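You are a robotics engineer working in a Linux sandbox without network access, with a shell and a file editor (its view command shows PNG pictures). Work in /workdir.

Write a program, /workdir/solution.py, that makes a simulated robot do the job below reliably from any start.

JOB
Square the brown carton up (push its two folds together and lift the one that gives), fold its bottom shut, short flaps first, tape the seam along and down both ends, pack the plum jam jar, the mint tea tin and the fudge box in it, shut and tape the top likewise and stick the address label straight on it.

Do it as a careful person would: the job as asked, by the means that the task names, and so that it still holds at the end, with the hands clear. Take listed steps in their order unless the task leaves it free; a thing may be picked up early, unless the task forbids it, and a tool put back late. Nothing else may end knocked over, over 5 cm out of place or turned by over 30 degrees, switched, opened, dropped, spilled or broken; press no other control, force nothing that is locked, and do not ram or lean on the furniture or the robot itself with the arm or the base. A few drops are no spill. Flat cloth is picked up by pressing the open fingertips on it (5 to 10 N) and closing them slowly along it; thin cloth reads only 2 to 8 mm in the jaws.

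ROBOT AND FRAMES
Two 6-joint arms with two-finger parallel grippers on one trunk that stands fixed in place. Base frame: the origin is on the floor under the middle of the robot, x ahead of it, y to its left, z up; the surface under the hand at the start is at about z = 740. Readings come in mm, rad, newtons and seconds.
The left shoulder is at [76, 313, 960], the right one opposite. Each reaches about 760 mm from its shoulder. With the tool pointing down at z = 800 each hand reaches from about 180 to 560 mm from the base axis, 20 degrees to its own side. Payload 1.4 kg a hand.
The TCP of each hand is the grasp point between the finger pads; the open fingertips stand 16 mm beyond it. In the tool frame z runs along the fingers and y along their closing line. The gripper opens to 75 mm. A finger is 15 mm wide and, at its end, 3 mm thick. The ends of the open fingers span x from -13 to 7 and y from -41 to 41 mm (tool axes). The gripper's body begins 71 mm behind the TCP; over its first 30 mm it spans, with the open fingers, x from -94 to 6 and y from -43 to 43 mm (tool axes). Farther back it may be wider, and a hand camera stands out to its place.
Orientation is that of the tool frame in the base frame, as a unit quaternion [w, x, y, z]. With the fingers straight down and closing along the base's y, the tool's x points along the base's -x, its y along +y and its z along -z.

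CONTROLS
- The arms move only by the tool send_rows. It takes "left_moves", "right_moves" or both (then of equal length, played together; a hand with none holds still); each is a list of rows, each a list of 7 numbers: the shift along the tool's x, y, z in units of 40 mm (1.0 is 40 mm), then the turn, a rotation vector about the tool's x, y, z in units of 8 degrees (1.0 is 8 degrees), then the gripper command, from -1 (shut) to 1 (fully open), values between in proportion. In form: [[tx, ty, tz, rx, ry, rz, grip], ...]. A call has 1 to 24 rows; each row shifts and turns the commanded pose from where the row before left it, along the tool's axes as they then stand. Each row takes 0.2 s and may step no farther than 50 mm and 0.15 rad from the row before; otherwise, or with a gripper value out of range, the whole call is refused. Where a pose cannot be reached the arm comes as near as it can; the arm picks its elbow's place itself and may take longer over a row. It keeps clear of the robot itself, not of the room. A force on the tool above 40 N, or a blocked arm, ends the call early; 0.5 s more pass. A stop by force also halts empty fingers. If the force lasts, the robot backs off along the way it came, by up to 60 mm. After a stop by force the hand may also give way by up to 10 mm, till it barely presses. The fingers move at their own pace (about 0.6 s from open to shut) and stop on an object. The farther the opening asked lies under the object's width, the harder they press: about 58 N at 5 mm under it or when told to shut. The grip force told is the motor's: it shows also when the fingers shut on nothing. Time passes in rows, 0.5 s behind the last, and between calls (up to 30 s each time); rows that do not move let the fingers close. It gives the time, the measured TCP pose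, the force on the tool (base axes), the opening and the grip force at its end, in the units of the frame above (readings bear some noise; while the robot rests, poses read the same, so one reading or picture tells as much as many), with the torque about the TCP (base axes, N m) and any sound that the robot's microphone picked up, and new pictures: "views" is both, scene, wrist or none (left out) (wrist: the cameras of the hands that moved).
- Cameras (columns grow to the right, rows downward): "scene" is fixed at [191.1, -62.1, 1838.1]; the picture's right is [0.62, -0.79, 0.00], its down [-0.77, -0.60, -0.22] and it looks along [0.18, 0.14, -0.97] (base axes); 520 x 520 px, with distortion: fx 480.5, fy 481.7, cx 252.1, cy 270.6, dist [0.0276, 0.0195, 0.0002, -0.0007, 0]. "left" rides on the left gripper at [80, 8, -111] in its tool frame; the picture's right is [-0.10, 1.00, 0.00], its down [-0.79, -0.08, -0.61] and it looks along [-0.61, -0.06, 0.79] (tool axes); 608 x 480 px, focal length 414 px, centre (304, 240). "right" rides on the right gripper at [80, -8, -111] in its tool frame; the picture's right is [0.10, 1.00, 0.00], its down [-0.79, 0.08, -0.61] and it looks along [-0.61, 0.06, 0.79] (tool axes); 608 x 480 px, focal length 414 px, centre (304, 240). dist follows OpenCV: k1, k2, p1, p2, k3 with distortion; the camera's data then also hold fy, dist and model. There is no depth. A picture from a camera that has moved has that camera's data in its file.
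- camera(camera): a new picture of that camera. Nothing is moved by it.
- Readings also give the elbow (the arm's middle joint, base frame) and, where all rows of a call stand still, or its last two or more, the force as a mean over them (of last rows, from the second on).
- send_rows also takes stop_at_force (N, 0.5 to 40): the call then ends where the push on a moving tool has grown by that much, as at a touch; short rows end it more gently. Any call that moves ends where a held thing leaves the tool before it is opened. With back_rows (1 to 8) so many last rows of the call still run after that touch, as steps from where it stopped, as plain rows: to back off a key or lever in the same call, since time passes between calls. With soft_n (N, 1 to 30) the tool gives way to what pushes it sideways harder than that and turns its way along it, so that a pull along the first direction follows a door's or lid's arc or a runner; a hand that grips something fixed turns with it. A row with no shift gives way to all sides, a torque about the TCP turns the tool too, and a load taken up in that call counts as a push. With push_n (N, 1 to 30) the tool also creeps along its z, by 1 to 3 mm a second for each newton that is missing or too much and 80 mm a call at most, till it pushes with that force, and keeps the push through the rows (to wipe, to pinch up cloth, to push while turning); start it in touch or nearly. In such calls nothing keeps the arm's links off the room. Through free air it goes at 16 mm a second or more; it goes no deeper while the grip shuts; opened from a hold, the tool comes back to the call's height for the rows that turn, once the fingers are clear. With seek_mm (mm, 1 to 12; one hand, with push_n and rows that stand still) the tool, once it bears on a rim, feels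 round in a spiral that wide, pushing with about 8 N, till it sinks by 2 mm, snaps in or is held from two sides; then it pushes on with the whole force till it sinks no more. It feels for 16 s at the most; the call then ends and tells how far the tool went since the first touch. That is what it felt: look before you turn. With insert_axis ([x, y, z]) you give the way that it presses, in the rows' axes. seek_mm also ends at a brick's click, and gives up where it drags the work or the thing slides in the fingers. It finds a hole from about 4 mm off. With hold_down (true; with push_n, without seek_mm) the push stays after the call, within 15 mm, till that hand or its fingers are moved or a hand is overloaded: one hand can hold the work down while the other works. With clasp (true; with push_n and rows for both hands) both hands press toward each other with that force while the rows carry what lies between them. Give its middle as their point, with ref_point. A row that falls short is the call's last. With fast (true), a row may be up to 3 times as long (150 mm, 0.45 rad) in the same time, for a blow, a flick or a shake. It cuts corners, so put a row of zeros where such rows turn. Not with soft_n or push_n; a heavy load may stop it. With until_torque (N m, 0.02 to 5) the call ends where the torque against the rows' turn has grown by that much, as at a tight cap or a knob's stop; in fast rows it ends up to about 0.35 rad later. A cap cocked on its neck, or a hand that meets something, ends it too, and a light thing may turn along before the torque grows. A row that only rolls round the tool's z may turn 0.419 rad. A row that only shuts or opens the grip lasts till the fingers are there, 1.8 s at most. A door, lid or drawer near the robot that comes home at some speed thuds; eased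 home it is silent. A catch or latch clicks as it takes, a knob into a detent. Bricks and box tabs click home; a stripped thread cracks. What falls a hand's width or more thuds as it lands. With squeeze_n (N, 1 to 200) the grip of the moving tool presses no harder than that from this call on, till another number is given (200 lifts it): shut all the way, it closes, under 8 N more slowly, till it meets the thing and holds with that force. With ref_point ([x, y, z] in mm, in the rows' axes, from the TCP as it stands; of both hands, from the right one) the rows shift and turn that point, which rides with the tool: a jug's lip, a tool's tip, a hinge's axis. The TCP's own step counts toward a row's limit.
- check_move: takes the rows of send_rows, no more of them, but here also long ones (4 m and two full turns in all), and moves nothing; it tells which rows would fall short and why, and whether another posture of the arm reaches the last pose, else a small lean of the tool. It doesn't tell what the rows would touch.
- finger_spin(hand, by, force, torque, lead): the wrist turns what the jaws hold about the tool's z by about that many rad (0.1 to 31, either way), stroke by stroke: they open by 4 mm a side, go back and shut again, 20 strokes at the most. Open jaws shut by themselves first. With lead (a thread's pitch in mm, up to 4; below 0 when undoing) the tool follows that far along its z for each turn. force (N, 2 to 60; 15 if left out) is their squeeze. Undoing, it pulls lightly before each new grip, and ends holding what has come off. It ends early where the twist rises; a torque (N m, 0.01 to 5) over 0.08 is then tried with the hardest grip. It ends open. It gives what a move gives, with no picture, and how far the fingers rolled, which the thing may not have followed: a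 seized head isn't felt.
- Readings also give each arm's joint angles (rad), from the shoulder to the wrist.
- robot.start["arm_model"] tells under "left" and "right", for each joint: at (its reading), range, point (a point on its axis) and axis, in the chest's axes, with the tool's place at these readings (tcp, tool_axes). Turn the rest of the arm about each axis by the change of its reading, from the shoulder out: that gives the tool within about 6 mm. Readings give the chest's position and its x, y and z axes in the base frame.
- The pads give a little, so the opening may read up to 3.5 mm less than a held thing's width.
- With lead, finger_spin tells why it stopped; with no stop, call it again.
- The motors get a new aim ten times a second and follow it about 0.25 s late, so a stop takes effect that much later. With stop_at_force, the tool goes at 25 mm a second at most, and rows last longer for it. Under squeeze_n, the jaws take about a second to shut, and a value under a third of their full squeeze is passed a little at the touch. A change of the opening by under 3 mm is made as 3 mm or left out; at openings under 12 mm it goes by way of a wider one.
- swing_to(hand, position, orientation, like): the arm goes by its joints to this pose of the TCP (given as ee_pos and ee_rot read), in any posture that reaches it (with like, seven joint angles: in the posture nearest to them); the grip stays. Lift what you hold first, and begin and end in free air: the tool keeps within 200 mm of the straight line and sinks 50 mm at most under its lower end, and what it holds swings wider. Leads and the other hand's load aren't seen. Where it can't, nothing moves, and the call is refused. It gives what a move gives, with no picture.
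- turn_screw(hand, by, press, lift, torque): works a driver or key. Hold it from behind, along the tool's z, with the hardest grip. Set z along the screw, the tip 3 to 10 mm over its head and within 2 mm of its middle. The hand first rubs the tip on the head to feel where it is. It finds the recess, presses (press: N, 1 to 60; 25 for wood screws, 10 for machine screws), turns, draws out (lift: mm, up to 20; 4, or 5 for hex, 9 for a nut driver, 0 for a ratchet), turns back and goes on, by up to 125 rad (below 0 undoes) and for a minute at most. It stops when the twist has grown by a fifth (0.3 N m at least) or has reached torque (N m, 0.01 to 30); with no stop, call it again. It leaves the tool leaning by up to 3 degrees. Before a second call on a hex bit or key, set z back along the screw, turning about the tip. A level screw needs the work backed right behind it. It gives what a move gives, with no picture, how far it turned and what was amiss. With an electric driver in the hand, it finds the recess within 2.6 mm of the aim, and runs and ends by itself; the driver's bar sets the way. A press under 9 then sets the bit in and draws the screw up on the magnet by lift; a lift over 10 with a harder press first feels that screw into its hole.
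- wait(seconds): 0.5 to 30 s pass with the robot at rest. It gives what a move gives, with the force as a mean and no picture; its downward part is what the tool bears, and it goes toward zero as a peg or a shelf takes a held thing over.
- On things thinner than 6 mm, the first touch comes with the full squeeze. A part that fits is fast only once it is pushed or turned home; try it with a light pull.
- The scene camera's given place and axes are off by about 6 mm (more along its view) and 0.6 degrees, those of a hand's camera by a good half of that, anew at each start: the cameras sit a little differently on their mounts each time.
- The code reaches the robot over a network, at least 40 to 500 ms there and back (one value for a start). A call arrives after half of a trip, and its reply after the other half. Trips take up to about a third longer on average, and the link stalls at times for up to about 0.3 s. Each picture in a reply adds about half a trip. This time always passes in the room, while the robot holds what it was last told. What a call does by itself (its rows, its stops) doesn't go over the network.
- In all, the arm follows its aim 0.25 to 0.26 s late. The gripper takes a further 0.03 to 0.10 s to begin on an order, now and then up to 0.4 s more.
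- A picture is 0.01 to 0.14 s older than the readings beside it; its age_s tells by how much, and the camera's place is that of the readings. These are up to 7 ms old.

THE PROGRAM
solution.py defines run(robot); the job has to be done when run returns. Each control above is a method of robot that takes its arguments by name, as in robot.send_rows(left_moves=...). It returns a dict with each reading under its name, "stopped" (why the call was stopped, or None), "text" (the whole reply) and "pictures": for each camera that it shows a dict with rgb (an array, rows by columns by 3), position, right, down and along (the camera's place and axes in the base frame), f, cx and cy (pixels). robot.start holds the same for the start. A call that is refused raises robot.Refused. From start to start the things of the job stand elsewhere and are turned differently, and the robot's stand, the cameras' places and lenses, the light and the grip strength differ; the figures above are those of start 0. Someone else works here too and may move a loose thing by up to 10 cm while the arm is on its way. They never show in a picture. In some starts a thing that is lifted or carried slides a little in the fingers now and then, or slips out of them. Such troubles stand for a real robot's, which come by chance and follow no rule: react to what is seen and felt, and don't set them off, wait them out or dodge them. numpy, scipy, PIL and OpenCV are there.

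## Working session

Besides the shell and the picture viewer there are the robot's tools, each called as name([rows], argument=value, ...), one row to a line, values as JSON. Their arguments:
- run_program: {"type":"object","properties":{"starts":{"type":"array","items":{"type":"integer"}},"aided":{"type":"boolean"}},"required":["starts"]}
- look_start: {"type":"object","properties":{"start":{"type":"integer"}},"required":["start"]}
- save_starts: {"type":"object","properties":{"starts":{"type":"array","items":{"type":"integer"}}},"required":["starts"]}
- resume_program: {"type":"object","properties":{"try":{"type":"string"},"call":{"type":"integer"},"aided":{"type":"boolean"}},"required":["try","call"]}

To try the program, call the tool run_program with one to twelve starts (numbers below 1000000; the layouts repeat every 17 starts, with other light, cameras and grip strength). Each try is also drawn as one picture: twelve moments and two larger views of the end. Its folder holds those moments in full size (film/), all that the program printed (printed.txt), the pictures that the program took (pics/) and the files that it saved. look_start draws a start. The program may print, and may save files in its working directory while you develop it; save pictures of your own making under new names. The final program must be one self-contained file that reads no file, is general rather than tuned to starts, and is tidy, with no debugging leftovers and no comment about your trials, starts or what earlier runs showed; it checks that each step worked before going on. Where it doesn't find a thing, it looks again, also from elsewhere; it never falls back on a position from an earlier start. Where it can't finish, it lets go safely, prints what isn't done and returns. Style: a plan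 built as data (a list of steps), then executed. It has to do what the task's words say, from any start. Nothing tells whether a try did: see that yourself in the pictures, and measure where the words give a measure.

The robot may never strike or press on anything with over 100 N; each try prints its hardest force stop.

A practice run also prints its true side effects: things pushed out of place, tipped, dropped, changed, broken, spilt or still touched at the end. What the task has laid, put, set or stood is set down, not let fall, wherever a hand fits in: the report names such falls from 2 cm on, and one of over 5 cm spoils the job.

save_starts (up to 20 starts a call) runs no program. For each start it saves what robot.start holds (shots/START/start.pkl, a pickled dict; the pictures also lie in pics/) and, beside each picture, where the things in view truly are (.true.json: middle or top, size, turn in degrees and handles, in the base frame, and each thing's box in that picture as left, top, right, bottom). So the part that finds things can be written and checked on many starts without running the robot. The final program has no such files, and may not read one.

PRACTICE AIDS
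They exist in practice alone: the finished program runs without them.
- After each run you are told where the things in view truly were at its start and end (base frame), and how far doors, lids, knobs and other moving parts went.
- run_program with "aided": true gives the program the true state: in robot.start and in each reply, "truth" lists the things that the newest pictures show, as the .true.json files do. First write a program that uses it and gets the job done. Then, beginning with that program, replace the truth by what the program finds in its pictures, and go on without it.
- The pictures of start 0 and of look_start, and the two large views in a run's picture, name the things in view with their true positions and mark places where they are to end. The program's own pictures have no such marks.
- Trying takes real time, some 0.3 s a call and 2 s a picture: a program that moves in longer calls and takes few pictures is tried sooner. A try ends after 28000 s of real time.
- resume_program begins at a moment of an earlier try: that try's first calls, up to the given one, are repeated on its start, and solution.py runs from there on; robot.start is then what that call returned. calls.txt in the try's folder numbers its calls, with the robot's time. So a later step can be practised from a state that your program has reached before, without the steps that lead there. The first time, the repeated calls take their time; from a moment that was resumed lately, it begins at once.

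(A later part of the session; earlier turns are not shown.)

```bash
cd /workdir && cat src/job.py
```

```text
# ---------------------------------------------------------------- the job

class Job(Body):
    """The robot, and what it has seen of the things and done with them."""

    def __init__(self, robot):
        super().__init__(robot)
        self.places, self.kinds, self.dropped, self.taping_places = {}, dict(KINDS), set(), {}
        self.goods = {goods.name: goods for goods in goods_to_pack()}
        self.points = self.carton = self.seen = self.seen_at = self.gun_home = self.label = self.trouble = self.left = None
        self.gun_in_hand, self.strip_laid = GUN_AS_TAKEN, False

    def level(self, name, place):
        """The height that a thing stands at: the tray's floor or the table."""
        if name in self.goods and "tray" in self.places:
            return TABLE + 4 * np.all(abs(apply(inv(self.frame("tray")), vec(*place[:2], 0))[:2]) < (95, 80))
        return TABLE

    def frame(self, name):
        return flat(*self.places[name], self.level(name, self.places[name])) @ self.kinds[name].rest

    def put(self, name, place):
        self.places[name] = place
        F = self.frame(name)
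        if name == "table":
            self.table = np.float32(apply(F, TABLE_OUTLINE)[:, :2])
        else:
            self.things[name] = [Balls(placed(lying_gun(place), GUN_BALLS))] if name == "gun" else KINDS[name].shapes(F)
        if name == "feeder":
            self.things["label"] = [Box(F @ pose(LABEL_OUTLINE.mean(0)), (*LABEL, 8))]

    def lose(self, arm):
        """What has slipped from a hand is taken to lie under it till it is seen."""
        if arm.holds in self.goods or arm.holds == "gun":
            self.dropped.add(arm.holds)
            self.put(arm.holds, vec(*arm.tip[:2], self.places[arm.holds][2]))
        arm.unload()

    def expect(self, carton):
        self.carton, self.things["carton"] = carton, carton.shapes()

    def back_off(self, hand):
        """Withdraw a hand from whatever it has come near to."""
        arm = self.arms[hand]
        if not arm.holds and self.room(hand, arm.q, arm.width) < 15:
            ways = unit(np.array([Z, -arm.pose[:3, 2], Z - arm.pose[:3, 2]]))
            q = ik(hand, shifted(arm.pose, ways[:, None] * vec(15, 30, 45)[:, None]))
            room = self.room(hand, q, arm.width).sum(1) - 999 * (margin(q).min(1) < 0)
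            self.move(step=10, **{hand: shifted(arm.pose, 45 * ways[room.argmax()])})


def places_near(wish, *ranges):
    return nearest(grid(*ranges).T, wish, (1, 1, 2.5))


def plan_squaring(job, place, drifts=((10, 5, 0), (2, 14, -2))):
    """All that is done to the lying carton; it creeps a little meanwhile."""
    if job.carton.shear < LOOSE:
        plan_loosening(job, lying(place, 2))
    plan_pushing(job, lying(place + (6, 0, 0), 12))
    for drift in drifts:
        plan_setting(job, lying(place + drift, 50))
    plan_standing_up(job, lying(place + (4, 8, -5), 92), (place[0], 50, -10))


def lies_well(job):
    return can(plan_squaring, job, job.carton.base(), [(6, 6, 0), (0, 6, -1)])


def spare(job, plan, *args):
    """How much reach and room a plan has to spare; 0 is plenty."""
    job.worth = 0
    return job.worth if can(plan, job, *args) else -np.inf


def lying_places(job):
    places = places_near((440, 45, -12), range(365, 501, 15), range(-40, 185, 11), range(-36, 21, 8))
    return (place for place in places if can(job.need_room, lying(place, 2).shapes() + lying(place, FULLY_BENT).shapes(), 4))


def draw_carton_near(job):
    def plan(place):
        plan_slide(job, job.carton, place)
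        plan_squaring(job, place)

    here = spare(job, plan_squaring, job.carton.base())
    if here < -7:
        place = job.best_place(lying_places(job), plan, 16)
        if spare(job, plan_squaring, place) > here + 1.5:
            slide(job, place)


def make_loose(job):
    if job.carton.shear < LOOSE:
        loosen(job)


def make_square(job):
    """A half open carton that has crept out of its place is first drawn back by its flap."""
    def plan(place):
        plan_setting(job, lying(place, shear))
        plan_standing_up(job, lying(place, 92), (place[0], 50, -10))
        return plan_swinging(job, job.carton, lying_pose(place, shear), 0)

    shear = job.carton.shear
    if not can(plan_setting, job, job.carton):
        place = job.best_place(lying_places(job), plan, 6)
        carry_by_flap(job, *plan(place), lying(place, shear))
        see_carton(job)
    set_square(job)


def shut(place, below):
    return Carton(upright(place, below), 90, [48, 90, 48, 90] + [90 * below] * 4)


def taping_places(job, below):
    """Where the carton is best taped, standing on its open flaps or on its bottom; a good place has good ones round it."""
    if below not in job.taping_places:
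        axes = range(395, 546, 15), range(-30, 96, 25), range(-32, 1, 6)
        places = grid(*axes).T
        worths = np.maximum([spare(job, plan_gun_run, shut(place, below)) for place in places], -5)
        around = uniform_filter(worths.reshape([len(axis) for axis in axes]), 3, mode="nearest").ravel() - worths
        hopes = worths + around / 2 - norm((places - (470, 20, -15)) / (400, 150, 25))
        first = np.argsort(-hopes)[:16]
        worths = around[first] / 2 + [spare(job, plan_taping, shut(place, below)) for place in places[first]]
        job.taping_places[below] = places[first[np.argsort(-worths)]][:np.isfinite(worths).sum()]
    return job.taping_places[below]


def stand_carton_up(job):
    places = [*taping_places(job, False)[:6], *places_near((430, 40, -10), range(390, 481, 30), range(10, 101, 30), (-20, 0, 20))]
    place = job.best_place(places, lambda place: plan_standing_up(job, job.carton, place), 3)
    carry_by_flap(job, *plan_standing_up(job, job.carton, place), Carton(upright(place), job.carton.shear))


def bring_to_gun(job):
    places, here = taping_places(job, job.carton.taped), spare(job, plan_taping, job.carton)
    if here < -2 and len(places) and spare(job, plan_taping, shut(places[0], job.carton.taped)) > here + 1:
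        shift_carton(job, places, CARTON_WEIGHT + sum(goods.weight for goods in job.goods.values() if goods.packed))


def packing_places(job):
    def plan(job, place):
        carton = Carton(upright(place, True), 90, [0] * 4 + [90] * 4)
        job.need_room(carton.shapes(), 15)
        for goods in job.goods.values():
            job.best_of(lambda hand, grasp: plan_put_in(job, hand, goods, carton, grasp), itertools.product(HANDS, goods.grasps), 1)

    places = [*taping_places(job, True)[:6], *places_near((450, 30, -15), range(410, 491, 20), (10, 30, 50), (-20, -10))]
    return list(itertools.islice((place for place in places if can(plan, job, place)), 8))


def make_way(job):
    if job.carton.flaps[[0, 2]].max() > 4.5:
        spread_long_flaps(job)


def fold_short_flap(job, k):
    if not can(fold_flap, job, k):
        see_carton(job)
        spread_long_flaps(job)
        see_carton(job)
        fold_flap(job, k)


def fold_second_long_flap(job):
    k, held = sorted((0, 2), key=lambda k: job.carton.flaps[k])
    if can(plan_long_flap, job, job.carton, held, [k]):
        fold_long_flap(job, held, [k])
    else:
        fold_flap(job, k)


def tape(job):
    """After a pass that fails the gun is laid down, to be grasped anew."""
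    job.strip_laid = False
    try:
        if not job.holder("gun"):
            take_gun(job)
        tape_seam(job)
    except Failed:
        if job.holder("gun"):
            attempt(job, "lay the tape gun down", put_gun_down)
        raise


def stick_label(job):
    if not job.holder("label"):
        peel_label(job)
    lay_label(job)
    press_label(job)


def clear_hands(job):
    for hand in HANDS * 3:
        if not can(job.park, hand):
            can(job.back_off, hand)


Step = collections.namedtuple("Step", "what do look done", defaults=(None, None))
TRIES = 7


def closing(end):
    """The steps that shut and tape the end of the carton that is up."""
    return [
        Step(f"fold the {end}'s near short flap", lambda job: fold_short_flap(job, 3), see_carton, lambda job: job.carton.flaps[3] > 35),
        Step(f"crease the {end}'s near short flap", lambda job: crease_flap(job, 3), see_carton, lambda job: job.carton.flaps[3] > 72),
        Step(f"fold the {end}'s far short flap", lambda job: fold_short_flap(job, 1), see_carton, lambda job: job.carton.flaps[1] > 35),
        Step(f"fold the {end}'s first long flap", lambda job: fold_long_flap(job, 1, (0, 2)), see_carton,
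             lambda job: job.carton.flaps[[0, 2]].max() > 35 and job.carton.flaps[1] > 72),
        Step(f"fold the {end}'s second long flap", fold_second_long_flap, see_carton, lambda job: job.carton.flaps[[0, 2]].min() > 35),
        Step(f"bring the {end} within the tape gun's reach", bring_to_gun, see_carton, lambda job: can(plan_taping, job, job.carton)),
        Step(f"tape the {end}", tape, see_tape, lambda job: job.strip_laid),
        Step("lay the tape gun down", put_gun_down, None, lambda job: not job.holder("gun")),
    ]


PLAN = [
    Step("look round", survey),
    Step("find the things", find_things),
    Step("draw the flat carton within reach", draw_carton_near, see_carton, lies_well),
    Step("lift the fold that gives", make_loose, see_carton, lambda job: job.carton.shear > 35 or job.carton.shear >= LOOSE and lies_well(job)),
    Step("push the folds together", push_folds, see_carton, lambda job: job.carton.shear > 35),
    Step("set the carton square", make_square, see_carton, lambda job: job.carton.shear > 76),
    Step("stand the carton bottom up", stand_carton_up, see_carton, lambda job: job.carton.T[2, 2] > 0.9),
    *closing("bottom"),
    Step("turn the carton on its end", lambda job: turn_on_end(job, packing_places(job)), see_carton,
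         lambda job: job.carton.T[2, 2] < 0.5 or job.carton.taped),
    Step("turn the carton open end up", lambda job: turn_open_end_up(job, packing_places(job)), see_carton, lambda job: job.carton.taped),
    Step("spread flaps that lean in", make_way, see_carton, lambda job: True),
    *[Step(f"pack the {name}", lambda job, name=name: pack(job, name), see_carton, lambda job, name=name: job.goods[name].packed)
      for name in (FUDGE, JAR, TIN)],
    *closing("top"),
    Step("put the tape gun back", put_gun_back, lambda job: find(job, "gun"), gun_is_home),
    Step("stick the label on", stick_label),
    Step("take the hands away", clear_hands, see_carton),
]


def attempt(job, what, action):
    """Gives what went wrong, if anything did."""
    try:
        action(job)
    except (Failed, job.robot.Refused) as error:
        print(f"trouble as I {what}: {error}")
        for hand in HANDS:
            with contextlib.suppress(Failed, job.robot.Refused):
                job.back_off(hand)
        return str(error)
    return None


def works(job, step):
    """Try a step and look at the outcome; one with no check has worked when nothing went wrong in it."""
    job.trouble = attempt(job, step.what, step.do)
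    if step.look and all(attempt(job, "look at the work", step.look) for _ in range(2)):
        raise Failed("I cannot see how the work stands")
    return step.done(job) if step.done else not job.trouble


def carry_out(job, steps):
    """Do each step till it is seen to have worked; where a failure has undone the steps before, go back to them."""
    n, failures = 0, collections.Counter()
    while n < len(steps):
        job.left = steps[n:]
        if works(job, steps[n]):
            n += 1
            continue
        failures[n] += 1
        if failures[n] == TRIES:
            raise Failed(job.trouble or "it did not work")
        while n and steps[n - 1].done and not steps[n - 1].done(job):
            n -= 1


def leave_off(job):
    """Set down what the hands hold and take them away."""
    for hand in HANDS:
        held = job.arms[hand].holds
        if held in job.goods:
            attempt(job, "set the goods back", lambda job: set_back(job, hand, job.goods[held]))
        elif held:
            attempt(job, f"put the {held} down", put_gun_down if held == "gun" else lay_label)
    if job.gun_home is not None and not job.holder("gun") and not gun_is_home(job):
        attempt(job, "put the tape gun back", put_gun_back)
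    attempt(job, "take the hands away", clear_hands)


def run(robot):
    job = Job(robot)
    try:
        carry_out(job, PLAN)
        print("The carton is packed, taped and labelled.")
    except Failed as error:
        leave_off(job)
        print(f"I could not {job.left[0].what}: {error}. Not done: {'; '.join(step.what for step in job.left)}.")
```

```bash
cd /workdir && cat src/tape.py && (time timeout 560 tools/par tools/sim.py '[0,1,2,3,4,5]')
```

```text
# ---------------------------------------------------------------- taping

# The roller's way: along the seam, over it, the handle's slope, and the push along the seam and upward.
# It goes round the corners through the air, where under pressure the soft arm would throw it off;
# the strip breaks if more than 30 mm round a corner are left out.
LEAD_IN = np.array([(-181, -44, 78, 0, 0), (-163, -44, 78, 0, 0)])
UP_FIRST_END = np.array([(-151, -44, 78, 0, 0), (-136, -44, 78, 0, 0), (-128, -43, 78, 6.7, 0), (-128, -14, 78, 6.7, 0.7),
                         (-136, -10, 78, 0.3, 0.5)])
ONTO_TOP = np.array([(-138, 15, 78, 0, 0.5), (-108, 15, 78, 0.7, 0.3), (-106, 11, 78, 1, 0), (-104, 11, 78, 1.2, -6.2),
                     (-64, 11, 78, 1, -6.2)])
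ALONG_TOP = np.array([(5, 11, 60, 0.8, -6), (70, 12, 42, 0.8, -6)])
OFF_TOP = np.array([(86, 12, 34, 0.8, -5), (107, 12, 34, 0.6, -3), (108, 14, 34, 0.5, 0), (135, 16, 34, 0.5, 0),
                    (135, -11, 34, 0, -0.7)])
ONTO_LAST_END = np.array([(135, -11, 34, 0, -0.7), (122, -11, 34, 0, -0.7), (122, -13, 34, -5.6, -1.2)])
DOWN_LAST_END = np.array([(122, -46, 34, -5.6, -1.8)])
PRESSED_ROLLER, CORNER_LEVEL = 10.0, -14.0
CUT = np.array([(122, -49, 46, -5.6, -1.5), (122, -51, 60, -5.6, -1.5), (125, -51, 60, 0, -0.5), (145, -48, 60, 0, 0)])


def seam_of(carton):
    """The frame on the shut flaps whose x runs along the seam, the way the tape is drawn: towards the robot."""
    T = carton.T @ pose((HALF_DEPTH[0] + BOARD) * Z)
    return T if T[:2, 0] @ (T[:2, 3] - arm_base("right")[:2] * (1, 0.5)) < 0 else T @ turned(rz(180))


def gun_way(job, seam, keys):
    """The right hand's poses for a stretch of the roller's way, and the aims that give its push."""
    poses = gun_at(seam, *keys.T[:3]) @ inv(job.gun_in_hand)
    pushes = keys[:, 3:] @ seam[:3, (0, 2)].T
    return poses, loaded("right", poses, pushes, apply(job.gun_in_hand, ROLLER))


def gun_bulk(job, seam, *stretches):
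    poses = np.vstack(gun_way(job, seam, np.vstack(stretches)))
    return body("right", ik("right", poses), 22, placed(job.gun_in_hand, GUN_BALLS)).reshape(-1, 4)


def plan_hold_shut(job, carton):
    """The left hand's way down onto both long flaps, a fingertip on each."""
    seam = seam_of(carton)
    along, lean, tilt, side = grid(range(30, 81, 10), range(-40, 61, 10), (-8, 0, 8), (0, 180))
    R = seam[:3, :3] @ rx(tilt) @ ry(lean) @ rz(side) @ FINGERS_DOWN
    gap_middle = np.mean([apply(inv(seam) @ F, FLAP * Z)[1] for F in carton.frames()[[4, 6]]]) * seam[:3, 1]
    paths = shifted(touch_at(apply(seam, along[:, None] * X), Z, R)[:, None], np.outer((110, 62, 0), Z) + np.outer((1, 1, 0), gap_middle))
    cost = abs(tilt) / 16 + np.maximum(give("left", paths[:, 2], Z) - 4, 0) / 3 + along / 150
    return job.best("left", paths, 66, cost, want=25, other=gun_bulk(job, seam, UP_FIRST_END[:3:2], ONTO_TOP[::4]), but=("carton",),
                    push=np.outer((0, 0, 1), -3 * seam[:3, 0] - 13 * Z))


def plan_steadying(job, carton):
    """The left hand's way down onto the taped top, behind the gun."""
    seam = seam_of(carton)
    along, n = grid(range(-80, 21, 20), np.flatnonzero(LEAN <= 60))
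    R = ATTITUDES[n.astype(int)]
    paths = shifted(touch_at(apply(seam, along[:, None] * X), Z, R)[:, None], np.outer((45, 0), Z))
    cost = np.maximum(give("left", paths[:, 1], Z) - 5, 0) / 2 + along / 300 + 0.3
    return job.best("left", paths, 0, cost, want=25, also=[folded(carton, {0: 90, 2: 90}).shapes()] * 2, but=("carton",),
                    other=gun_bulk(job, seam, ALONG_TOP[1:], OFF_TOP[3:4], DOWN_LAST_END, CUT[1:2]), push=np.outer((0, 1), 1.5 * seam[:3, 0] - 13 * Z))


def plan_gun_run(job, carton):
    if margin(ik("right", gun_way(job, seam_of(carton), LEAD_IN)[0])).min() < 0:
        raise Failed("the far end is out of the gun's reach")
    poses, aims = gun_way(job, seam_of(carton), np.vstack([UP_FIRST_END, ONTO_TOP, ALONG_TOP, OFF_TOP, ONTO_LAST_END[1:], DOWN_LAST_END, CUT]))
    job.best("right", poses[None], 22, want=25, but=("arm", "carton", "gun"), load=placed(job.gun_in_hand, GUN_BALLS))
    job.best("right", aims[None], 22, but=("arm", *job.things), want=1e-3, load=NOTHING)


def plan_taping(job, carton):
    plan_gun_run(job, carton)
    return plan_hold_shut(job, carton), plan_steadying(job, carton)


def tape_seam(job):
    """Run the gun up one end, along the seam and down the other end, while the left hand holds the carton."""
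    seam = seam_of(job.carton)
    far, near = gun_way(job, seam, LEAD_IN)[0]
    job.travel("right", far)
    job.ease(right=near)
    job.arms["right"].weigh()
    see_gun_in_hand(job)
    hold, steady = plan_taping(job, job.carton)

    def roll(keys, higher=0.0):
        job.sounds = []
        job.move(step=7, turn=4, hold=1, right=gun_way(job, shifted(seam, higher * Z), keys)[1])
        return job.sounds[:]

    def roller():
        return apply(inv(seam) @ job.arms["right"].pose @ job.gun_in_hand, ROLLER)

    def brace(T, push):
        job.move(step=6, left=loaded("left", T, push * seam[:3, 0] - 13 * Z))

    job.travel("left", hold[0], 72)
    job.ease(left=hold[1])
    job.move(step=7, hold=1, opening=30, ramp=True, left=loaded("left", hold[2], -2 * seam[:3, 0] - 12 * Z))
    job.ease(right=gun_way(job, seam, UP_FIRST_END)[0][0])
    held = job.arms["left"].pose
    brace(held, -3)
    sounds = [roll(UP_FIRST_END[:-1])]
    if "rip" not in sounds[0]:
        roll(UP_FIRST_END[-3::-1])
        job.move(step=10, left=[held, hold[0]])
        raise Failed("the tape does not take")
    sounds[0] += roll(UP_FIRST_END[-2:], np.clip(CORNER_LEVEL - roller()[2], 0, 15))
    brace(held, 0)
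    sounds.append(roll(ONTO_TOP))
    job.move(step=10, left=shifted(held, 50 * Z))
    job.expect(folded(job.carton, dict.fromkeys(range(4), 90)))
    job.park("left")
    sounds.append(roll(ALONG_TOP))
    higher = np.clip(roller()[2] - PRESSED_ROLLER, -8, 8)
    job.travel("left", steady[0], 0)
    job.move(step=8, left=steady[1])
    brace(steady[1], 1.5)
    sounds.append(roll(OFF_TOP, higher))
    lower = np.clip(roller()[2] - higher - CORNER_LEVEL, 0, 9)
    sounds[3] += roll(ONTO_LAST_END, higher - lower)
    sounds.append(roll(DOWN_LAST_END, higher - lower / 2))
    if roller()[2] - higher > -30:  # it has caught on the wall's rim
        sounds[4] += roll(np.vstack([DOWN_LAST_END * (1, 0.8, 1, 0.3, 1), DOWN_LAST_END]), higher)
    roll(CUT, higher)
    job.move(step=10, left=[loaded("left", steady[1], -3 * Z), steady[0]])
    if any("snap" in heard for heard in sounds) or not all("rip" in sounds[k] for k in (0, 2, 4)):
        raise Failed("the strip did not run in one piece")
    job.strip_laid = True
L0/0 ok 68s 
L2/0 ok 72s 
L4/0 ok 75s 27:brace tr-4 m0.66; 27:brace tr-6 m0.64; 27:tape_seam tr2 m0.65
L1/0 ok 58s 27:brace tr1 m0.61
L3/0 ok 63s 27:brace tr1 m0.70
L5/0 ok 78s 27:brace tr-4 m0.72
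real	3m36.417s
user	6m14.654s
sys	0m15.310s
```

```bash
cd /workdir && cp -r src old/src_1630 && tools/b exp/all.py
```

```text
(no output)
```

run_program(starts=[221,222,223,224,225,226,227,229,231,233,235,237], aided=true)

```text
start 221: the program ran to its end; ended at 1530 s after 723 calls; force stops 0; side effects: none; picture: runs/106_start221/film.png
truly, at the start (base frame, mm): brown carton middle [376.0, 7.0, 742.0], turned -97.0 degrees; plum jam jar middle [562.0, 210.0, 778.0], turned 177.0 degrees; brown carton inside top [332.0, 12.0, 818.0], turned -97.0 degrees; mint tea tin middle [457.0, 216.0, 779.0], turned 177.0 degrees; fudge box middle [512.0, 298.0, 764.0], turned 179.0 degrees; address label middle [516.0, -343.0, 815.0], turned -106.0 degrees; brown carton back bottom flap middle [269.0, -131.0, 751.0], turned to 0.0 degrees (shut 90.0, open 0.0); brown carton back wall middle [357.0, -142.0, 751.0], turned to 178.0 degrees (shut 90.0, open 0.0); brown carton front bottom flap middle [288.0, 18.0, 742.0], turned to 0.0 degrees (shut 90.0, open 0.0); brown carton back top flap middle [445.0, -153.0, 751.0], turned to 0.0 degrees (shut 90.0, open 0.0); brown carton left bottom flap middle [296.0, 52.0, 748.0], turned to 0.0 degrees (shut 90.0, open 0.0); brown carton left wall middle [381.0, 41.0, 748.0], turned to 2.0 degrees (shut 90.0, open 0.0); gift tray middle [509.0, 253.0, 746.0], turned 177.0 degrees; brown carton front top flap middle [464.0, -5.0, 742.0], turned to 0.0 degrees (shut 90.0, open 0.0); brown carton left top flap middle [465.0, 31.0, 748.0], turned to 0.0 degrees (shut 90.0, open 0.0); label feeder middle [541.0, -350.0, 777.0], turned -106.0 degrees
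truly, at the end (base frame, mm): brown carton middle [502.0, 86.0, 792.0], turned -19.0 degrees; address label middle [474.0, -16.0, 845.0], turned -109.0 degrees; brown carton left top flap middle [411.0, 38.0, 839.0], turned to 90.0 degrees (shut 90.0, open 0.0); brown carton back top flap middle [470.0, -25.0, 843.0], turned to 90.3 degrees (shut 90.0, open 0.0); brown carton front top flap middle [490.0, 50.0, 843.0], turned to 90.3 degrees (shut 90.0, open 0.0); brown carton left wall middle [374.0, 49.0, 792.0], turned to 87.6 degrees (shut 90.0, open 0.0); brown carton back wall middle [457.0, -61.0, 792.0], turned to 92.4 degrees (shut 90.0, open 0.0); brown carton right top flap middle [549.0, -13.0, 839.0], turned to 90.0 degrees (shut 90.0, open 0.0); brown carton back bottom flap middle [470.0, -25.0, 742.0], turned to 90.0 degrees (shut 90.0, open 0.0); gift tray middle [509.0, 253.0, 746.0], turned 177.0 degrees; brown carton right wall middle [585.0, -25.0, 792.0], turned to 87.6 degrees (shut 90.0, open 0.0); label feeder middle [541.0, -350.0, 777.0], turned -106.0 degrees
truly, parts that move: brown carton back bottom flap turns from 90 (shut) to 0 (open) degrees: 0 at the start, -11 to 90.3 on the way, 90 at the end; brown carton back wall turns from 90 (shut) to 0 (open) degrees: 178 at the start, 45 to 178 on the way, 92.4 at the end; brown carton front bottom flap turns from 90 (shut) to 0 (open) degrees: 0 at the start, 0 to 90.3 on the way, 90 at the end; brown carton back top flap turns from 90 (shut) to 0 (open) degrees: 0 at the start, -1.8 to 90.3 on the way, 90.3 at the end; brown carton left bottom flap turns from 90 (shut) to 0 (open) degrees: 0 at the start, 0 to 105.1 on the way, 89.7 at the end; brown carton left wall turns from 90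 (shut) to 0 (open) degrees: 2 at the start, 2 to 135 on the way, 87.6 at the end; brown carton front top flap turns from 90 (shut) to 0 (open) degrees: 0 at the start, -3.3 to 90.3 on the way, 90.3 at the end; brown carton left top flap turns from 90 (shut) to 0 (open) degrees: 0 at the start, 0 to 161.6 on the way, 90 at the end

start 222: the program ran to its end; ended at 1116 s after 441 calls; force stops 0; side effects: none; picture: runs/106_start222/film.png
truly, at the start (base frame, mm): brown carton middle [375.0, 33.0, 742.0], turned -79.0 degrees; plum jam jar middle [619.0, 331.0, 778.0], turned -176.0 degrees; brown carton inside top [331.0, 24.0, 818.0], turned -79.0 degrees; mint tea tin middle [515.0, 325.0, 779.0], turned -176.0 degrees; fudge box middle [559.0, 413.0, 764.0], turned -174.0 degrees; address label middle [470.0, -307.0, 815.0], turned -81.0 degrees; brown carton back bottom flap middle [317.0, -131.0, 751.0], turned to 0.0 degrees (shut 90.0, open 0.0); brown carton front bottom flap middle [287.0, 16.0, 742.0], turned to 0.0 degrees (shut 90.0, open 0.0); brown carton left bottom flap middle [284.0, 51.0, 748.0], turned to 0.0 degrees (shut 90.0, open 0.0); brown carton right bottom flap middle [327.0, -165.0, 744.0], turned to -0.0 degrees (shut 90.0, open 0.0); brown carton back wall middle [404.0, -114.0, 751.0], turned to 178.0 degrees (shut 90.0, open 0.0); brown carton left wall middle [368.0, 67.0, 748.0], turned to 2.0 degrees (shut 90.0, open 0.0); brown carton right wall middle [411.0, -149.0, 744.0], turned to 2.0 degrees (shut 90.0, open 0.0); brown carton back top flap middle [491.0, -97.0, 751.0], turned to 0.0 degrees (shut 90.0, open 0.0); brown carton front top flap middle [462.0, 50.0, 742.0], turned to 0.0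 degrees (shut 90.0, open 0.0); brown carton left top flap middle [451.0, 84.0, 748.0], turned to 0.0 degrees (shut 90.0, open 0.0)
truly, at the end (base frame, mm): brown carton middle [453.0, 74.0, 866.0], turned 169.0 degrees; plum jam jar middle [619.0, 331.0, 778.0], turned -176.0 degrees; mint tea tin middle [515.0, 325.0, 779.0], turned -176.0 degrees; fudge box middle [559.0, 413.0, 764.0], turned -174.0 degrees; address label middle [470.0, -307.0, 815.0], turned -81.0 degrees; brown carton front bottom flap middle [447.0, 44.0, 940.0], turned to 52.9 degrees (shut 90.0, open 0.0); brown carton right bottom flap middle [362.0, 12.0, 915.0], turned to 86.8 degrees (shut 90.0, open 0.0); brown carton right wall middle [325.0, 21.0, 866.0], turned to 87.5 degrees (shut 90.0, open 0.0); gift tray middle [562.0, 368.0, 746.0], turned -176.0 degrees; brown carton front top flap middle [453.0, 73.0, 778.0], turned to 1.1 degrees (shut 90.0, open 0.0); brown carton right top flap middle [325.0, 21.0, 782.0], turned to -0.0 degrees (shut 90.0, open 0.0); brown carton left bottom flap middle [507.0, -14.0, 914.0], turned to 88.7 degrees (shut 90.0, open 0.0)
truly, parts that move: brown carton back bottom flap turns from 90 (shut) to 0 (open) degrees: 0 at the start, -11.4 to 0 on the way, -1.2 at the end; brown carton front bottom flap turns from 90 (shut) to 0 (open) degrees: 0 at the start, 0 to 90.3 on the way, 52.9 at the end; brown carton left bottom flap turns from 90 (shut) to 0 (open) degrees: 0 at the start, 0 to 105.5 on the way, 88.7 at the end; brown carton right bottom flap turns from 90 (shut) to 0 (open) degrees: -0 at the start, -0 to 163.2 on the way, 86.8 at the end; brown carton back wall turns from 90 (shut) to 0 (open) degrees: 178 at the start, 45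 to 178 on the way, 92.5 at the end; brown carton left wall turns from 90 (shut) to 0 (open) degrees: 2 at the start, 2 to 135 on the way, 87.5 at the end; brown carton right wall turns from 90 (shut) to 0 (open) degrees: 2 at the start, 2 to 135 on the way, 87.5 at the end; brown carton back top flap turns from 90 (shut) to 0 (open) degrees: 0 at the start, 0 to 2.8 on the way, 1 at the end

start 223: the program ran to its end; ended at 1661 s after 791 calls; force stops 0; side effects: none; picture: runs/106_start223/film.png
truly, at the start (base frame, mm): brown carton middle [463.0, 69.0, 742.0], turned -70.0 degrees; plum jam jar middle [590.0, 291.0, 778.0], turned 120.0 degrees; brown carton inside top [421.0, 54.0, 818.0], turned -70.0 degrees; mint tea tin middle [537.0, 382.0, 779.0], turned 120.0 degrees; fudge box middle [635.0, 381.0, 764.0], turned 122.0 degrees; address label middle [523.0, -301.0, 815.0], turned -90.0 degrees; brown carton front bottom flap middle [379.0, 39.0, 742.0], turned to 0.0 degrees (shut 90.0, open 0.0); brown carton left bottom flap middle [371.0, 73.0, 748.0], turned to 0.0 degrees (shut 90.0, open 0.0); brown carton back bottom flap middle [430.0, -103.0, 751.0], turned to 0.0 degrees (shut 90.0, open 0.0); brown carton left wall middle [451.0, 102.0, 748.0], turned to 2.0 degrees (shut 90.0, open 0.0); brown carton back wall middle [514.0, -73.0, 751.0], turned to 178.0 degrees (shut 90.0, open 0.0); brown carton left top flap middle [531.0, 130.0, 748.0], turned to 0.0 degrees (shut 90.0, open 0.0); brown carton front top flap middle [547.0, 99.0, 742.0], turned to 0.0 degrees (shut 90.0, open 0.0); brown carton back top flap middle [597.0, -42.0, 751.0], turned to 0.0 degrees (shut 90.0, open 0.0); label feeder middle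 [549.0, -301.0, 777.0], turned -90.0 degrees
truly, at the end (base frame, mm): brown carton middle [474.0, 90.0, 792.0], turned -19.0 degrees; address label middle [444.0, -12.0, 845.0], turned -109.0 degrees; brown carton left top flap middle [383.0, 42.0, 839.0], turned to 90.0 degrees (shut 90.0, open 0.0); brown carton back top flap middle [443.0, -21.0, 843.0], turned to 90.3 degrees (shut 90.0, open 0.0); brown carton front top flap middle [462.0, 54.0, 843.0], turned to 90.3 degrees (shut 90.0, open 0.0); brown carton left wall middle [346.0, 52.0, 792.0], turned to 87.5 degrees (shut 90.0, open 0.0); brown carton back wall middle [431.0, -57.0, 792.0], turned to 92.5 degrees (shut 90.0, open 0.0); brown carton right top flap middle [522.0, -8.0, 839.0], turned to 90.0 degrees (shut 90.0, open 0.0); brown carton back bottom flap middle [443.0, -21.0, 742.0], turned to 90.0 degrees (shut 90.0, open 0.0); brown carton right wall middle [558.0, -19.0, 792.0], turned to 87.5 degrees (shut 90.0, open 0.0); label feeder middle [549.0, -301.0, 777.0], turned -90.0 degrees; gift tray middle [596.0, 359.0, 746.0], turned 120.0 degrees
truly, parts that move: brown carton front bottom flap turns from 90 (shut) to 0 (open) degrees: 0 at the start, 0 to 90.3 on the way, 90 at the end; brown carton left bottom flap turns from 90 (shut) to 0 (open) degrees: 0 at the start, 0 to 105.8 on the way, 89.7 at the end; brown carton back bottom flap turns from 90 (shut) to 0 (open) degrees: 0 at the start, -11.2 to 90.3 on the way, 90 at the end; brown carton left wall turns from 90 (shut) to 0 (open) degrees: 2 at the start, 2 to 135 on the way, 87.5 at the end; brown carton back wall turns from 90 (shut) to 0 (open) degrees: 178 at the start, 45 to 178 on the way, 92.5 at the end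; brown carton left top flap turns from 90 (shut) to 0 (open) degrees: 0 at the start, 0 to 159.7 on the way, 90 at the end; brown carton front top flap turns from 90 (shut) to 0 (open) degrees: 0 at the start, -0.2 to 90.3 on the way, 90.3 at the end; brown carton back top flap turns from 90 (shut) to 0 (open) degrees: 0 at the start, -1 to 90.3 on the way, 90.3 at the end

start 224: the program ran to its end; ended at 1781 s after 784 calls; force stops 0; side effects: none; picture: runs/106_start224/film.png
truly, at the start (base frame, mm): brown carton middle [466.0, 23.0, 742.0], turned -114.0 degrees; plum jam jar middle [590.0, 258.0, 778.0], turned 178.0 degrees; brown carton inside top [426.0, 41.0, 818.0], turned -114.0 degrees; mint tea tin middle [485.0, 262.0, 779.0], turned 178.0 degrees; fudge box middle [538.0, 345.0, 764.0], turned -180.0 degrees; address label middle [534.0, -308.0, 815.0], turned -95.0 degrees; blue tape gun middle [445.0, -507.0, 769.0], turned -13.0 degrees; brown carton left bottom flap middle [403.0, 90.0, 748.0], turned to 0.0 degrees (shut 90.0, open 0.0); brown carton front bottom flap middle [385.0, 59.0, 742.0], turned to 0.0 degrees (shut 90.0, open 0.0); gift tray middle [536.0, 300.0, 746.0], turned 178.0 degrees; brown carton left wall middle [481.0, 55.0, 748.0], turned to 2.0 degrees (shut 90.0, open 0.0); label feeder middle [560.0, -310.0, 777.0], turned -95.0 degrees; brown carton right wall middle [391.0, -146.0, 744.0], turned to 2.0 degrees (shut 90.0, open 0.0); brown carton right top flap middle [468.0, -181.0, 744.0], turned to -0.0 degrees (shut 90.0, open 0.0); brown carton right bottom flap middle [313.0, -111.0, 744.0], turned to -0.0 degrees (shut 90.0, open 0.0); brown carton left top flap middle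 [558.0, 20.0, 748.0], turned to 0.0 degrees (shut 90.0, open 0.0)
truly, at the end (base frame, mm): brown carton middle [475.0, 147.0, 792.0], turned -16.0 degrees; address label middle [447.0, 45.0, 845.0], turned -106.0 degrees; brown carton left top flap middle [385.0, 94.0, 839.0], turned to 90.0 degrees (shut 90.0, open 0.0); brown carton back top flap middle [447.0, 35.0, 843.0], turned to 90.2 degrees (shut 90.0, open 0.0); brown carton left wall middle [348.0, 103.0, 792.0], turned to 88.6 degrees (shut 90.0, open 0.0); brown carton front top flap middle [465.0, 110.0, 843.0], turned to 90.3 degrees (shut 90.0, open 0.0); brown carton back wall middle [436.0, -2.0, 792.0], turned to 91.4 degrees (shut 90.0, open 0.0); brown carton right top flap middle [526.0, 51.0, 839.0], turned to 89.9 degrees (shut 90.0, open 0.0); brown carton left bottom flap middle [385.0, 94.0, 745.0], turned to 89.7 degrees (shut 90.0, open 0.0); brown carton right wall middle [563.0, 42.0, 792.0], turned to 88.6 degrees (shut 90.0, open 0.0); gift tray middle [536.0, 300.0, 746.0], turned 178.0 degrees; label feeder middle [560.0, -310.0, 777.0], turned -95.0 degrees; carton leaflet middle [748.0, -185.0, 873.0], turned -89.0 degrees
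truly, parts that move: brown carton left bottom flap turns from 90 (shut) to 0 (open) degrees: 0 at the start, 0 to 105.5 on the way, 89.7 at the end; brown carton front bottom flap turns from 90 (shut) to 0 (open) degrees: 0 at the start, 0 to 90.3 on the way, 90 at the end; brown carton left wall turns from 90 (shut) to 0 (open) degrees: 2 at the start, 2 to 135 on the way, 88.6 at the end; brown carton right wall turns from 90 (shut) to 0 (open) degrees: 2 at the start, 2 to 135 on the way, 88.6 at the end; brown carton right top flap turns from 90 (shut) to 0 (open) degrees: -0 at the start, -1.3 to 104 on the way, 89.9 at the end; brown carton right bottom flap turns from 90 (shut) to 0 (open) degrees: -0 at the start, -0.7 to 160.7 on the way, 89.7 at the end; brown carton left top flap turns from 90 (shut) to 0 (open) degrees: 0 at the start, -1.5 to 161.1 on the way, 90 at the end; brown carton back wall turns from 90 (shut) to 0 (open) degrees: 178 at the start, 45 to 178 on the way, 91.4 at the end

start 225: the program ran to its end; ended at 1803 s after 786 calls; force stops 0; side effects: none; picture: runs/106_start225/film.png
truly, at the start (base frame, mm): brown carton middle [400.0, 92.0, 742.0], turned -92.0 degrees; plum jam jar middle [444.0, 467.0, 778.0], turned -49.0 degrees; brown carton inside top [356.0, 94.0, 818.0], turned -92.0 degrees; mint tea tin middle [513.0, 389.0, 779.0], turned -49.0 degrees; fudge box middle [416.0, 370.0, 764.0], turned -47.0 degrees; address label middle [465.0, -257.0, 815.0], turned -78.0 degrees; blue tape gun middle [351.0, -447.0, 769.0], turned -2.0 degrees; label feeder middle [490.0, -251.0, 777.0], turned -78.0 degrees; brown carton right bottom flap middle [308.0, -90.0, 744.0], turned to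 -0.0 degrees (shut 90.0, open 0.0); brown carton right wall middle [393.0, -93.0, 744.0], turned to 2.0 degrees (shut 90.0, open 0.0); brown carton back bottom flap middle [306.0, -54.0, 751.0], turned to 0.0 degrees (shut 90.0, open 0.0); brown carton back wall middle [395.0, -58.0, 751.0], turned to 178.0 degrees (shut 90.0, open 0.0); brown carton right top flap middle [478.0, -96.0, 744.0], turned to -0.0 degrees (shut 90.0, open 0.0); gift tray middle [450.0, 400.0, 746.0], turned -49.0 degrees; brown carton back top flap middle [483.0, -61.0, 751.0], turned to 0.0 degrees (shut 90.0, open 0.0)
truly, at the end (base frame, mm): brown carton middle [450.0, 143.0, 792.0], turned -7.0 degrees; address label middle [444.0, 38.0, 845.0], turned -97.0 degrees; brown carton left top flap middle [369.0, 76.0, 839.0], turned to 90.0 degrees (shut 90.0, open 0.0); brown carton back top flap middle [439.0, 28.0, 843.0], turned to 90.2 degrees (shut 90.0, open 0.0); brown carton front top flap middle [445.0, 105.0, 843.0], turned to 90.3 degrees (shut 90.0, open 0.0); brown carton left wall middle [331.0, 80.0, 792.0], turned to 88.6 degrees (shut 90.0, open 0.0); brown carton back wall middle [435.0, -10.0, 792.0], turned to 91.4 degrees (shut 90.0, open 0.0); brown carton right top flap middle [515.0, 57.0, 839.0], turned to 89.9 degrees (shut 90.0, open 0.0); label feeder middle [490.0, -251.0, 777.0], turned -78.0 degrees; brown carton right wall middle [553.0, 53.0, 792.0], turned to 88.6 degrees (shut 90.0, open 0.0); gift tray middle [450.0, 400.0, 746.0], turned -49.0 degrees; blue tape gun middle [355.0, -459.0, 769.0], turned -4.0 degrees
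truly, parts that move: brown carton right bottom flap turns from 90 (shut) to 0 (open) degrees: -0 at the start, -0.3 to 158.8 on the way, 89.7 at the end; brown carton right wall turns from 90 (shut) to 0 (open) degrees: 2 at the start, 2 to 135 on the way, 88.6 at the end; brown carton back bottom flap turns from 90 (shut) to 0 (open) degrees: 0 at the start, -17 to 90.3 on the way, 90 at the end; brown carton back wall turns from 90 (shut) to 0 (open) degrees: 178 at the start, 45 to 178 on the way, 91.4 at the end; brown carton right top flap turns from 90 (shut) to 0 (open) degrees: -0 at the start, -0.1 to 94 on the way, 89.9 at the end; brown carton back top flap turns from 90 (shut) to 0 (open) degrees: 0 at the start, -3.1 to 90.3 on the way, 90.2 at the end; brown carton left wall turns from 90 (shut) to 0 (open) degrees: 2 at the start, 2 to 135 on the way, 88.6 at the end; brown carton left bottom flap turns from 90 (shut) to 0 (open) degrees: 0 at the start, -1.2 to 103.4 on the way, 89.9 at the end

start 226: the program ran to its end; ended at 1571 s after 775 calls; force stops 0; side effects: none; picture: runs/106_start226/film.png
truly, at the start (base frame, mm): brown carton middle [455.0, 100.0, 742.0], turned -90.0 degrees; plum jam jar middle [629.0, 470.0, 778.0], turned -42.0 degrees; brown carton inside top [410.0, 100.0, 818.0], turned -90.0 degrees; mint tea tin middle [707.0, 399.0, 779.0], turned -42.0 degrees; fudge box middle [613.0, 370.0, 764.0], turned -40.0 degrees; address label middle [524.0, -255.0, 815.0], turned -90.0 degrees; brown carton back bottom flap middle [366.0, -50.0, 751.0], turned to 0.0 degrees (shut 90.0, open 0.0); brown carton front bottom flap middle [366.0, 100.0, 742.0], turned to 0.0 degrees (shut 90.0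, open 0.0); brown carton left bottom flap middle [370.0, 135.0, 748.0], turned to 0.0 degrees (shut 90.0, open 0.0); brown carton back wall middle [455.0, -50.0, 751.0], turned to 178.0 degrees (shut 90.0, open 0.0); brown carton left wall middle [455.0, 135.0, 748.0], turned to 2.0 degrees (shut 90.0, open 0.0); brown carton back top flap middle [544.0, -50.0, 751.0], turned to 0.0 degrees (shut 90.0, open 0.0); brown carton front top flap middle [544.0, 100.0, 742.0], turned to 0.0 degrees (shut 90.0, open 0.0); brown carton left top flap middle [540.0, 135.0, 748.0], turned to 0.0 degrees (shut 90.0, open 0.0); label feeder middle [550.0, -255.0, 777.0], turned -90.0 degrees; gift tray middle [643.0, 403.0, 746.0], turned -42.0 degrees
truly, at the end (base frame, mm): brown carton middle [483.0, 107.0, 792.0], turned -14.0 degrees; address label middle [458.0, 4.0, 845.0], turned -104.0 degrees; brown carton left top flap middle [393.0, 51.0, 839.0], turned to 90.0 degrees (shut 90.0, open 0.0); brown carton back top flap middle [455.0, -5.0, 843.0], turned to 90.3 degrees (shut 90.0, open 0.0); brown carton front top flap middle [473.0, 70.0, 843.0], turned to 90.3 degrees (shut 90.0, open 0.0); brown carton left wall middle [356.0, 60.0, 792.0], turned to 89.5 degrees (shut 90.0, open 0.0); brown carton back wall middle [446.0, -42.0, 792.0], turned to 90.5 degrees (shut 90.0, open 0.0); brown carton right top flap middle [536.0, 14.0, 839.0], turned to 89.9 degrees (shut 90.0, open 0.0); label feeder middle [550.0, -255.0, 777.0], turned -90.0 degrees; brown carton right wall middle [573.0, 4.0, 792.0], turned to 89.5 degrees (shut 90.0, open 0.0); blue tape gun middle [490.0, -407.0, 769.0], turned -1.0 degrees
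truly, parts that move: brown carton back bottom flap turns from 90 (shut) to 0 (open) degrees: 0 at the start, -10.9 to 90.3 on the way, 90 at the end; brown carton front bottom flap turns from 90 (shut) to 0 (open) degrees: 0 at the start, 0 to 90.3 on the way, 90 at the end; brown carton left bottom flap turns from 90 (shut) to 0 (open) degrees: 0 at the start, 0 to 102.8 on the way, 89.7 at the end; brown carton back wall turns from 90 (shut) to 0 (open) degrees: 178 at the start, 45 to 178 on the way, 90.5 at the end; brown carton left wall turns from 90 (shut) to 0 (open) degrees: 2 at the start, 2 to 135 on the way, 89.5 at the end; brown carton back top flap turns from 90 (shut) to 0 (open) degrees: 0 at the start, -10.1 to 90.3 on the way, 90.3 at the end; brown carton front top flap turns from 90 (shut) to 0 (open) degrees: 0 at the start, -0.9 to 90.3 on the way, 90.3 at the end; brown carton left top flap turns from 90 (shut) to 0 (open) degrees: 0 at the start, 0 to 163.8 on the way, 90 at the end

start 227: the program ran to its end; ended at 1645 s after 734 calls; force stops 0; side effects: none; picture: runs/106_start227/film.png
truly, at the start (base frame, mm): brown carton middle [437.0, 173.0, 742.0], turned -96.0 degrees; plum jam jar middle [514.0, 402.0, 778.0], turned 101.0 degrees; brown carton inside top [393.0, 178.0, 818.0], turned -96.0 degrees; mint tea tin middle [494.0, 505.0, 779.0], turned 101.0 degrees; fudge box middle [587.0, 472.0, 764.0], turned 103.0 degrees; address label middle [535.0, -198.0, 815.0], turned -97.0 degrees; brown carton back bottom flap middle [332.0, 34.0, 751.0], turned to 0.0 degrees (shut 90.0, open 0.0); brown carton back wall middle [421.0, 24.0, 751.0], turned to 178.0 degrees (shut 90.0, open 0.0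); brown carton front bottom flap middle [349.0, 183.0, 742.0], turned to 0.0 degrees (shut 90.0, open 0.0); brown carton left bottom flap middle [357.0, 217.0, 748.0], turned to 0.0 degrees (shut 90.0, open 0.0); gift tray middle [543.0, 463.0, 746.0], turned 101.0 degrees; brown carton left wall middle [441.0, 208.0, 748.0], turned to 2.0 degrees (shut 90.0, open 0.0); brown carton back top flap middle [509.0, 14.0, 751.0], turned to 0.0 degrees (shut 90.0, open 0.0); brown carton front top flap middle [526.0, 163.0, 742.0], turned to 0.0 degrees (shut 90.0, open 0.0); brown carton left top flap middle [525.0, 199.0, 748.0], turned to 0.0 degrees (shut 90.0, open 0.0); label feeder middle [561.0, -201.0, 777.0], turned -97.0 degrees
truly, at the end (base frame, mm): brown carton middle [468.0, 120.0, 792.0], turned -12.0 degrees; address label middle [448.0, 19.0, 845.0], turned -102.0 degrees; brown carton left top flap middle [382.0, 61.0, 839.0], turned to 90.0 degrees (shut 90.0, open 0.0); brown carton back top flap middle [448.0, 6.0, 843.0], turned to 90.3 degrees (shut 90.0, open 0.0); brown carton front top flap middle [460.0, 82.0, 843.0], turned to 90.2 degrees (shut 90.0, open 0.0); brown carton left wall middle [345.0, 68.0, 792.0], turned to 88.3 degrees (shut 90.0, open 0.0); brown carton back wall middle [440.0, -31.0, 792.0], turned to 91.7 degrees (shut 90.0, open 0.0); brown carton right top flap middle [526.0, 28.0, 839.0], turned to 90.0 degrees (shut 90.0, open 0.0); label feeder middle [561.0, -201.0, 777.0], turned -97.0 degrees; brown carton right wall middle [563.0, 20.0, 792.0], turned to 88.3 degrees (shut 90.0, open 0.0); blue tape gun middle [451.0, -380.0, 769.0], turned -11.0 degrees; gift tray middle [543.0, 464.0, 746.0], turned 101.0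 degrees
truly, parts that move: brown carton back bottom flap turns from 90 (shut) to 0 (open) degrees: 0 at the start, -10.3 to 90.3 on the way, 90 at the end; brown carton back wall turns from 90 (shut) to 0 (open) degrees: 178 at the start, 45 to 178 on the way, 91.7 at the end; brown carton front bottom flap turns from 90 (shut) to 0 (open) degrees: 0 at the start, 0 to 90.3 on the way, 90 at the end; brown carton left bottom flap turns from 90 (shut) to 0 (open) degrees: 0 at the start, 0 to 109.7 on the way, 89.7 at the end; brown carton left wall turns from 90 (shut) to 0 (open) degrees: 2 at the start, 2 to 135 on the way, 88.3 at the end; brown carton back top flap turns from 90 (shut) to 0 (open) degrees: 0 at the start, -8.6 to 90.3 on the way, 90.3 at the end; brown carton front top flap turns from 90 (shut) to 0 (open) degrees: 0 at the start, 0 to 90.3 on the way, 90.2 at the end; brown carton left top flap turns from 90 (shut) to 0 (open) degrees: 0 at the start, 0 to 158.9 on the way, 90 at the end

start 229: the program ran to its end; ended at 1669 s after 758 calls; force stops 0; side effects: none; picture: runs/106_start229/film.png
truly, at the start (base frame, mm): brown carton middle [382.0, 91.0, 742.0], turned -75.0 degrees; plum jam jar middle [616.0, 450.0, 778.0], turned -108.0 degrees; brown carton inside top [339.0, 79.0, 818.0], turned -75.0 degrees; mint tea tin middle [583.0, 350.0, 779.0], turned -108.0 degrees; fudge box middle [518.0, 424.0, 764.0], turned -106.0 degrees; address label middle [537.0, -268.0, 815.0], turned -85.0 degrees; brown carton back bottom flap middle [336.0, -77.0, 751.0], turned to 0.0 degrees (shut 90.0, open 0.0); brown carton front bottom flap middle [296.0, 67.0, 742.0], turned to 0.0 degrees (shut 90.0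, open 0.0); brown carton left bottom flap middle [290.0, 102.0, 748.0], turned to 0.0 degrees (shut 90.0, open 0.0); brown carton back wall middle [421.0, -54.0, 751.0], turned to 178.0 degrees (shut 90.0, open 0.0); brown carton left wall middle [372.0, 125.0, 748.0], turned to 2.0 degrees (shut 90.0, open 0.0); brown carton back top flap middle [507.0, -30.0, 751.0], turned to 0.0 degrees (shut 90.0, open 0.0); brown carton front top flap middle [467.0, 114.0, 742.0], turned to 0.0 degrees (shut 90.0, open 0.0); brown carton left top flap middle [454.0, 147.0, 748.0], turned to 0.0 degrees (shut 90.0, open 0.0); label feeder middle [563.0, -266.0, 777.0], turned -85.0 degrees; gift tray middle [561.0, 410.0, 746.0], turned -108.0 degrees
truly, at the end (base frame, mm): brown carton middle [491.0, 117.0, 792.0], turned -17.0 degrees; address label middle [463.0, 15.0, 845.0], turned -107.0 degrees; brown carton left top flap middle [399.0, 66.0, 839.0], turned to 90.0 degrees (shut 90.0, open 0.0); brown carton back top flap middle [460.0, 6.0, 843.0], turned to 90.3 degrees (shut 90.0, open 0.0); brown carton front top flap middle [479.0, 81.0, 843.0], turned to 90.3 degrees (shut 90.0, open 0.0); brown carton left wall middle [363.0, 76.0, 792.0], turned to 88.7 degrees (shut 90.0, open 0.0); brown carton back wall middle [448.0, -31.0, 792.0], turned to 91.3 degrees (shut 90.0, open 0.0); brown carton right top flap middle [540.0, 21.0, 839.0], turned to 89.9 degrees (shut 90.0, open 0.0); brown carton right wall middle [576.0, 10.0, 792.0], turned to 88.7 degrees (shut 90.0, open 0.0); label feeder middle [563.0, -266.0, 777.0], turned -85.0 degrees; blue tape gun middle [433.0, -433.0, 769.0], turned -5.0 degrees; gift tray middle [561.0, 410.0, 746.0], turned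 -108.0 degrees
truly, parts that move: brown carton back bottom flap turns from 90 (shut) to 0 (open) degrees: 0 at the start, -10.9 to 90.3 on the way, 90 at the end; brown carton front bottom flap turns from 90 (shut) to 0 (open) degrees: 0 at the start, 0 to 90.3 on the way, 90 at the end; brown carton left bottom flap turns from 90 (shut) to 0 (open) degrees: 0 at the start, 0 to 105.8 on the way, 89.7 at the end; brown carton back wall turns from 90 (shut) to 0 (open) degrees: 178 at the start, 45 to 178 on the way, 91.3 at the end; brown carton left wall turns from 90 (shut) to 0 (open) degrees: 2 at the start, 2 to 135 on the way, 88.7 at the end; brown carton back top flap turns from 90 (shut) to 0 (open) degrees: 0 at the start, -12.2 to 90.3 on the way, 90.3 at the end; brown carton front top flap turns from 90 (shut) to 0 (open) degrees: 0 at the start, 0 to 90.3 on the way, 90.3 at the end; brown carton left top flap turns from 90 (shut) to 0 (open) degrees: 0 at the start, 0 to 161.9 on the way, 90 at the end

start 231: the program ran to its end; ended at 1503 s after 720 calls; force stops 0; side effects: none; picture: runs/106_start231/film.png
truly, at the start (base frame, mm): brown carton middle [449.0, 54.0, 742.0], turned -93.0 degrees; plum jam jar middle [568.0, 406.0, 778.0], turned -66.0 degrees; brown carton inside top [404.0, 57.0, 818.0], turned -93.0 degrees; mint tea tin middle [611.0, 310.0, 779.0], turned -66.0 degrees; fudge box middle [513.0, 320.0, 764.0], turned -64.0 degrees; address label middle [485.0, -311.0, 815.0], turned -96.0 degrees; brown carton back bottom flap middle [352.0, -91.0, 751.0], turned to 0.0 degrees (shut 90.0, open 0.0); brown carton front bottom flap middle [360.0, 59.0, 742.0], turned to 0.0 degrees (shut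 90.0, open 0.0); brown carton back wall middle [441.0, -95.0, 751.0], turned to 178.0 degrees (shut 90.0, open 0.0); brown carton left bottom flap middle [366.0, 94.0, 748.0], turned to 0.0 degrees (shut 90.0, open 0.0); brown carton left wall middle [451.0, 89.0, 748.0], turned to 2.0 degrees (shut 90.0, open 0.0); brown carton back top flap middle [530.0, -100.0, 751.0], turned to 0.0 degrees (shut 90.0, open 0.0); brown carton front top flap middle [538.0, 50.0, 742.0], turned to 0.0 degrees (shut 90.0, open 0.0); brown carton left top flap middle [536.0, 85.0, 748.0], turned to 0.0 degrees (shut 90.0, open 0.0); label feeder middle [511.0, -314.0, 777.0], turned -96.0 degrees; gift tray middle [554.0, 339.0, 746.0], turned -66.0 degrees
truly, at the end (base frame, mm): brown carton middle [488.0, 125.0, 792.0], turned -19.0 degrees; address label middle [455.0, 22.0, 845.0], turned -109.0 degrees; brown carton left top flap middle [394.0, 77.0, 839.0], turned to 90.0 degrees (shut 90.0, open 0.0); brown carton back top flap middle [452.0, 16.0, 843.0], turned to 90.3 degrees (shut 90.0, open 0.0); brown carton left wall middle [358.0, 89.0, 792.0], turned to 89.4 degrees (shut 90.0, open 0.0); brown carton front top flap middle [476.0, 89.0, 843.0], turned to 90.3 degrees (shut 90.0, open 0.0); brown carton back wall middle [439.0, -20.0, 792.0], turned to 90.6 degrees (shut 90.0, open 0.0); brown carton right top flap middle [533.0, 28.0, 839.0], turned to 90.0 degrees (shut 90.0, open 0.0); brown carton left bottom flap middle [394.0, 77.0, 745.0], turned to 89.7 degrees (shut 90.0, open 0.0); brown carton back bottom flap middle [452.0, 16.0, 742.0], turned to 90.0 degrees (shut 90.0, open 0.0); brown carton right wall middle [570.0, 16.0, 792.0], turned to 89.4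 degrees (shut 90.0, open 0.0); label feeder middle [511.0, -314.0, 777.0], turned -96.0 degrees; gift tray middle [554.0, 339.0, 746.0], turned -66.0 degrees
truly, parts that move: brown carton back bottom flap turns from 90 (shut) to 0 (open) degrees: 0 at the start, -9.7 to 90.3 on the way, 90 at the end; brown carton front bottom flap turns from 90 (shut) to 0 (open) degrees: 0 at the start, 0 to 90.3 on the way, 90 at the end; brown carton back wall turns from 90 (shut) to 0 (open) degrees: 178 at the start, 45 to 178 on the way, 90.6 at the end; brown carton left bottom flap turns from 90 (shut) to 0 (open) degrees: 0 at the start, 0 to 104.7 on the way, 89.7 at the end; brown carton left wall turns from 90 (shut) to 0 (open) degrees: 2 at the start, 2 to 135 on the way, 89.4 at the end; brown carton back top flap turns from 90 (shut) to 0 (open) degrees: 0 at the start, -2.9 to 90.3 on the way, 90.3 at the end; brown carton front top flap turns from 90 (shut) to 0 (open) degrees: 0 at the start, -1.5 to 90.3 on the way, 90.3 at the end; brown carton left top flap turns from 90 (shut) to 0 (open) degrees: 0 at the start, 0 to 160.7 on the way, 90 at the end

start 233: the program ran to its end; ended at 1678 s after 777 calls; force stops 0; side effects: none; picture: runs/106_start233/film.png
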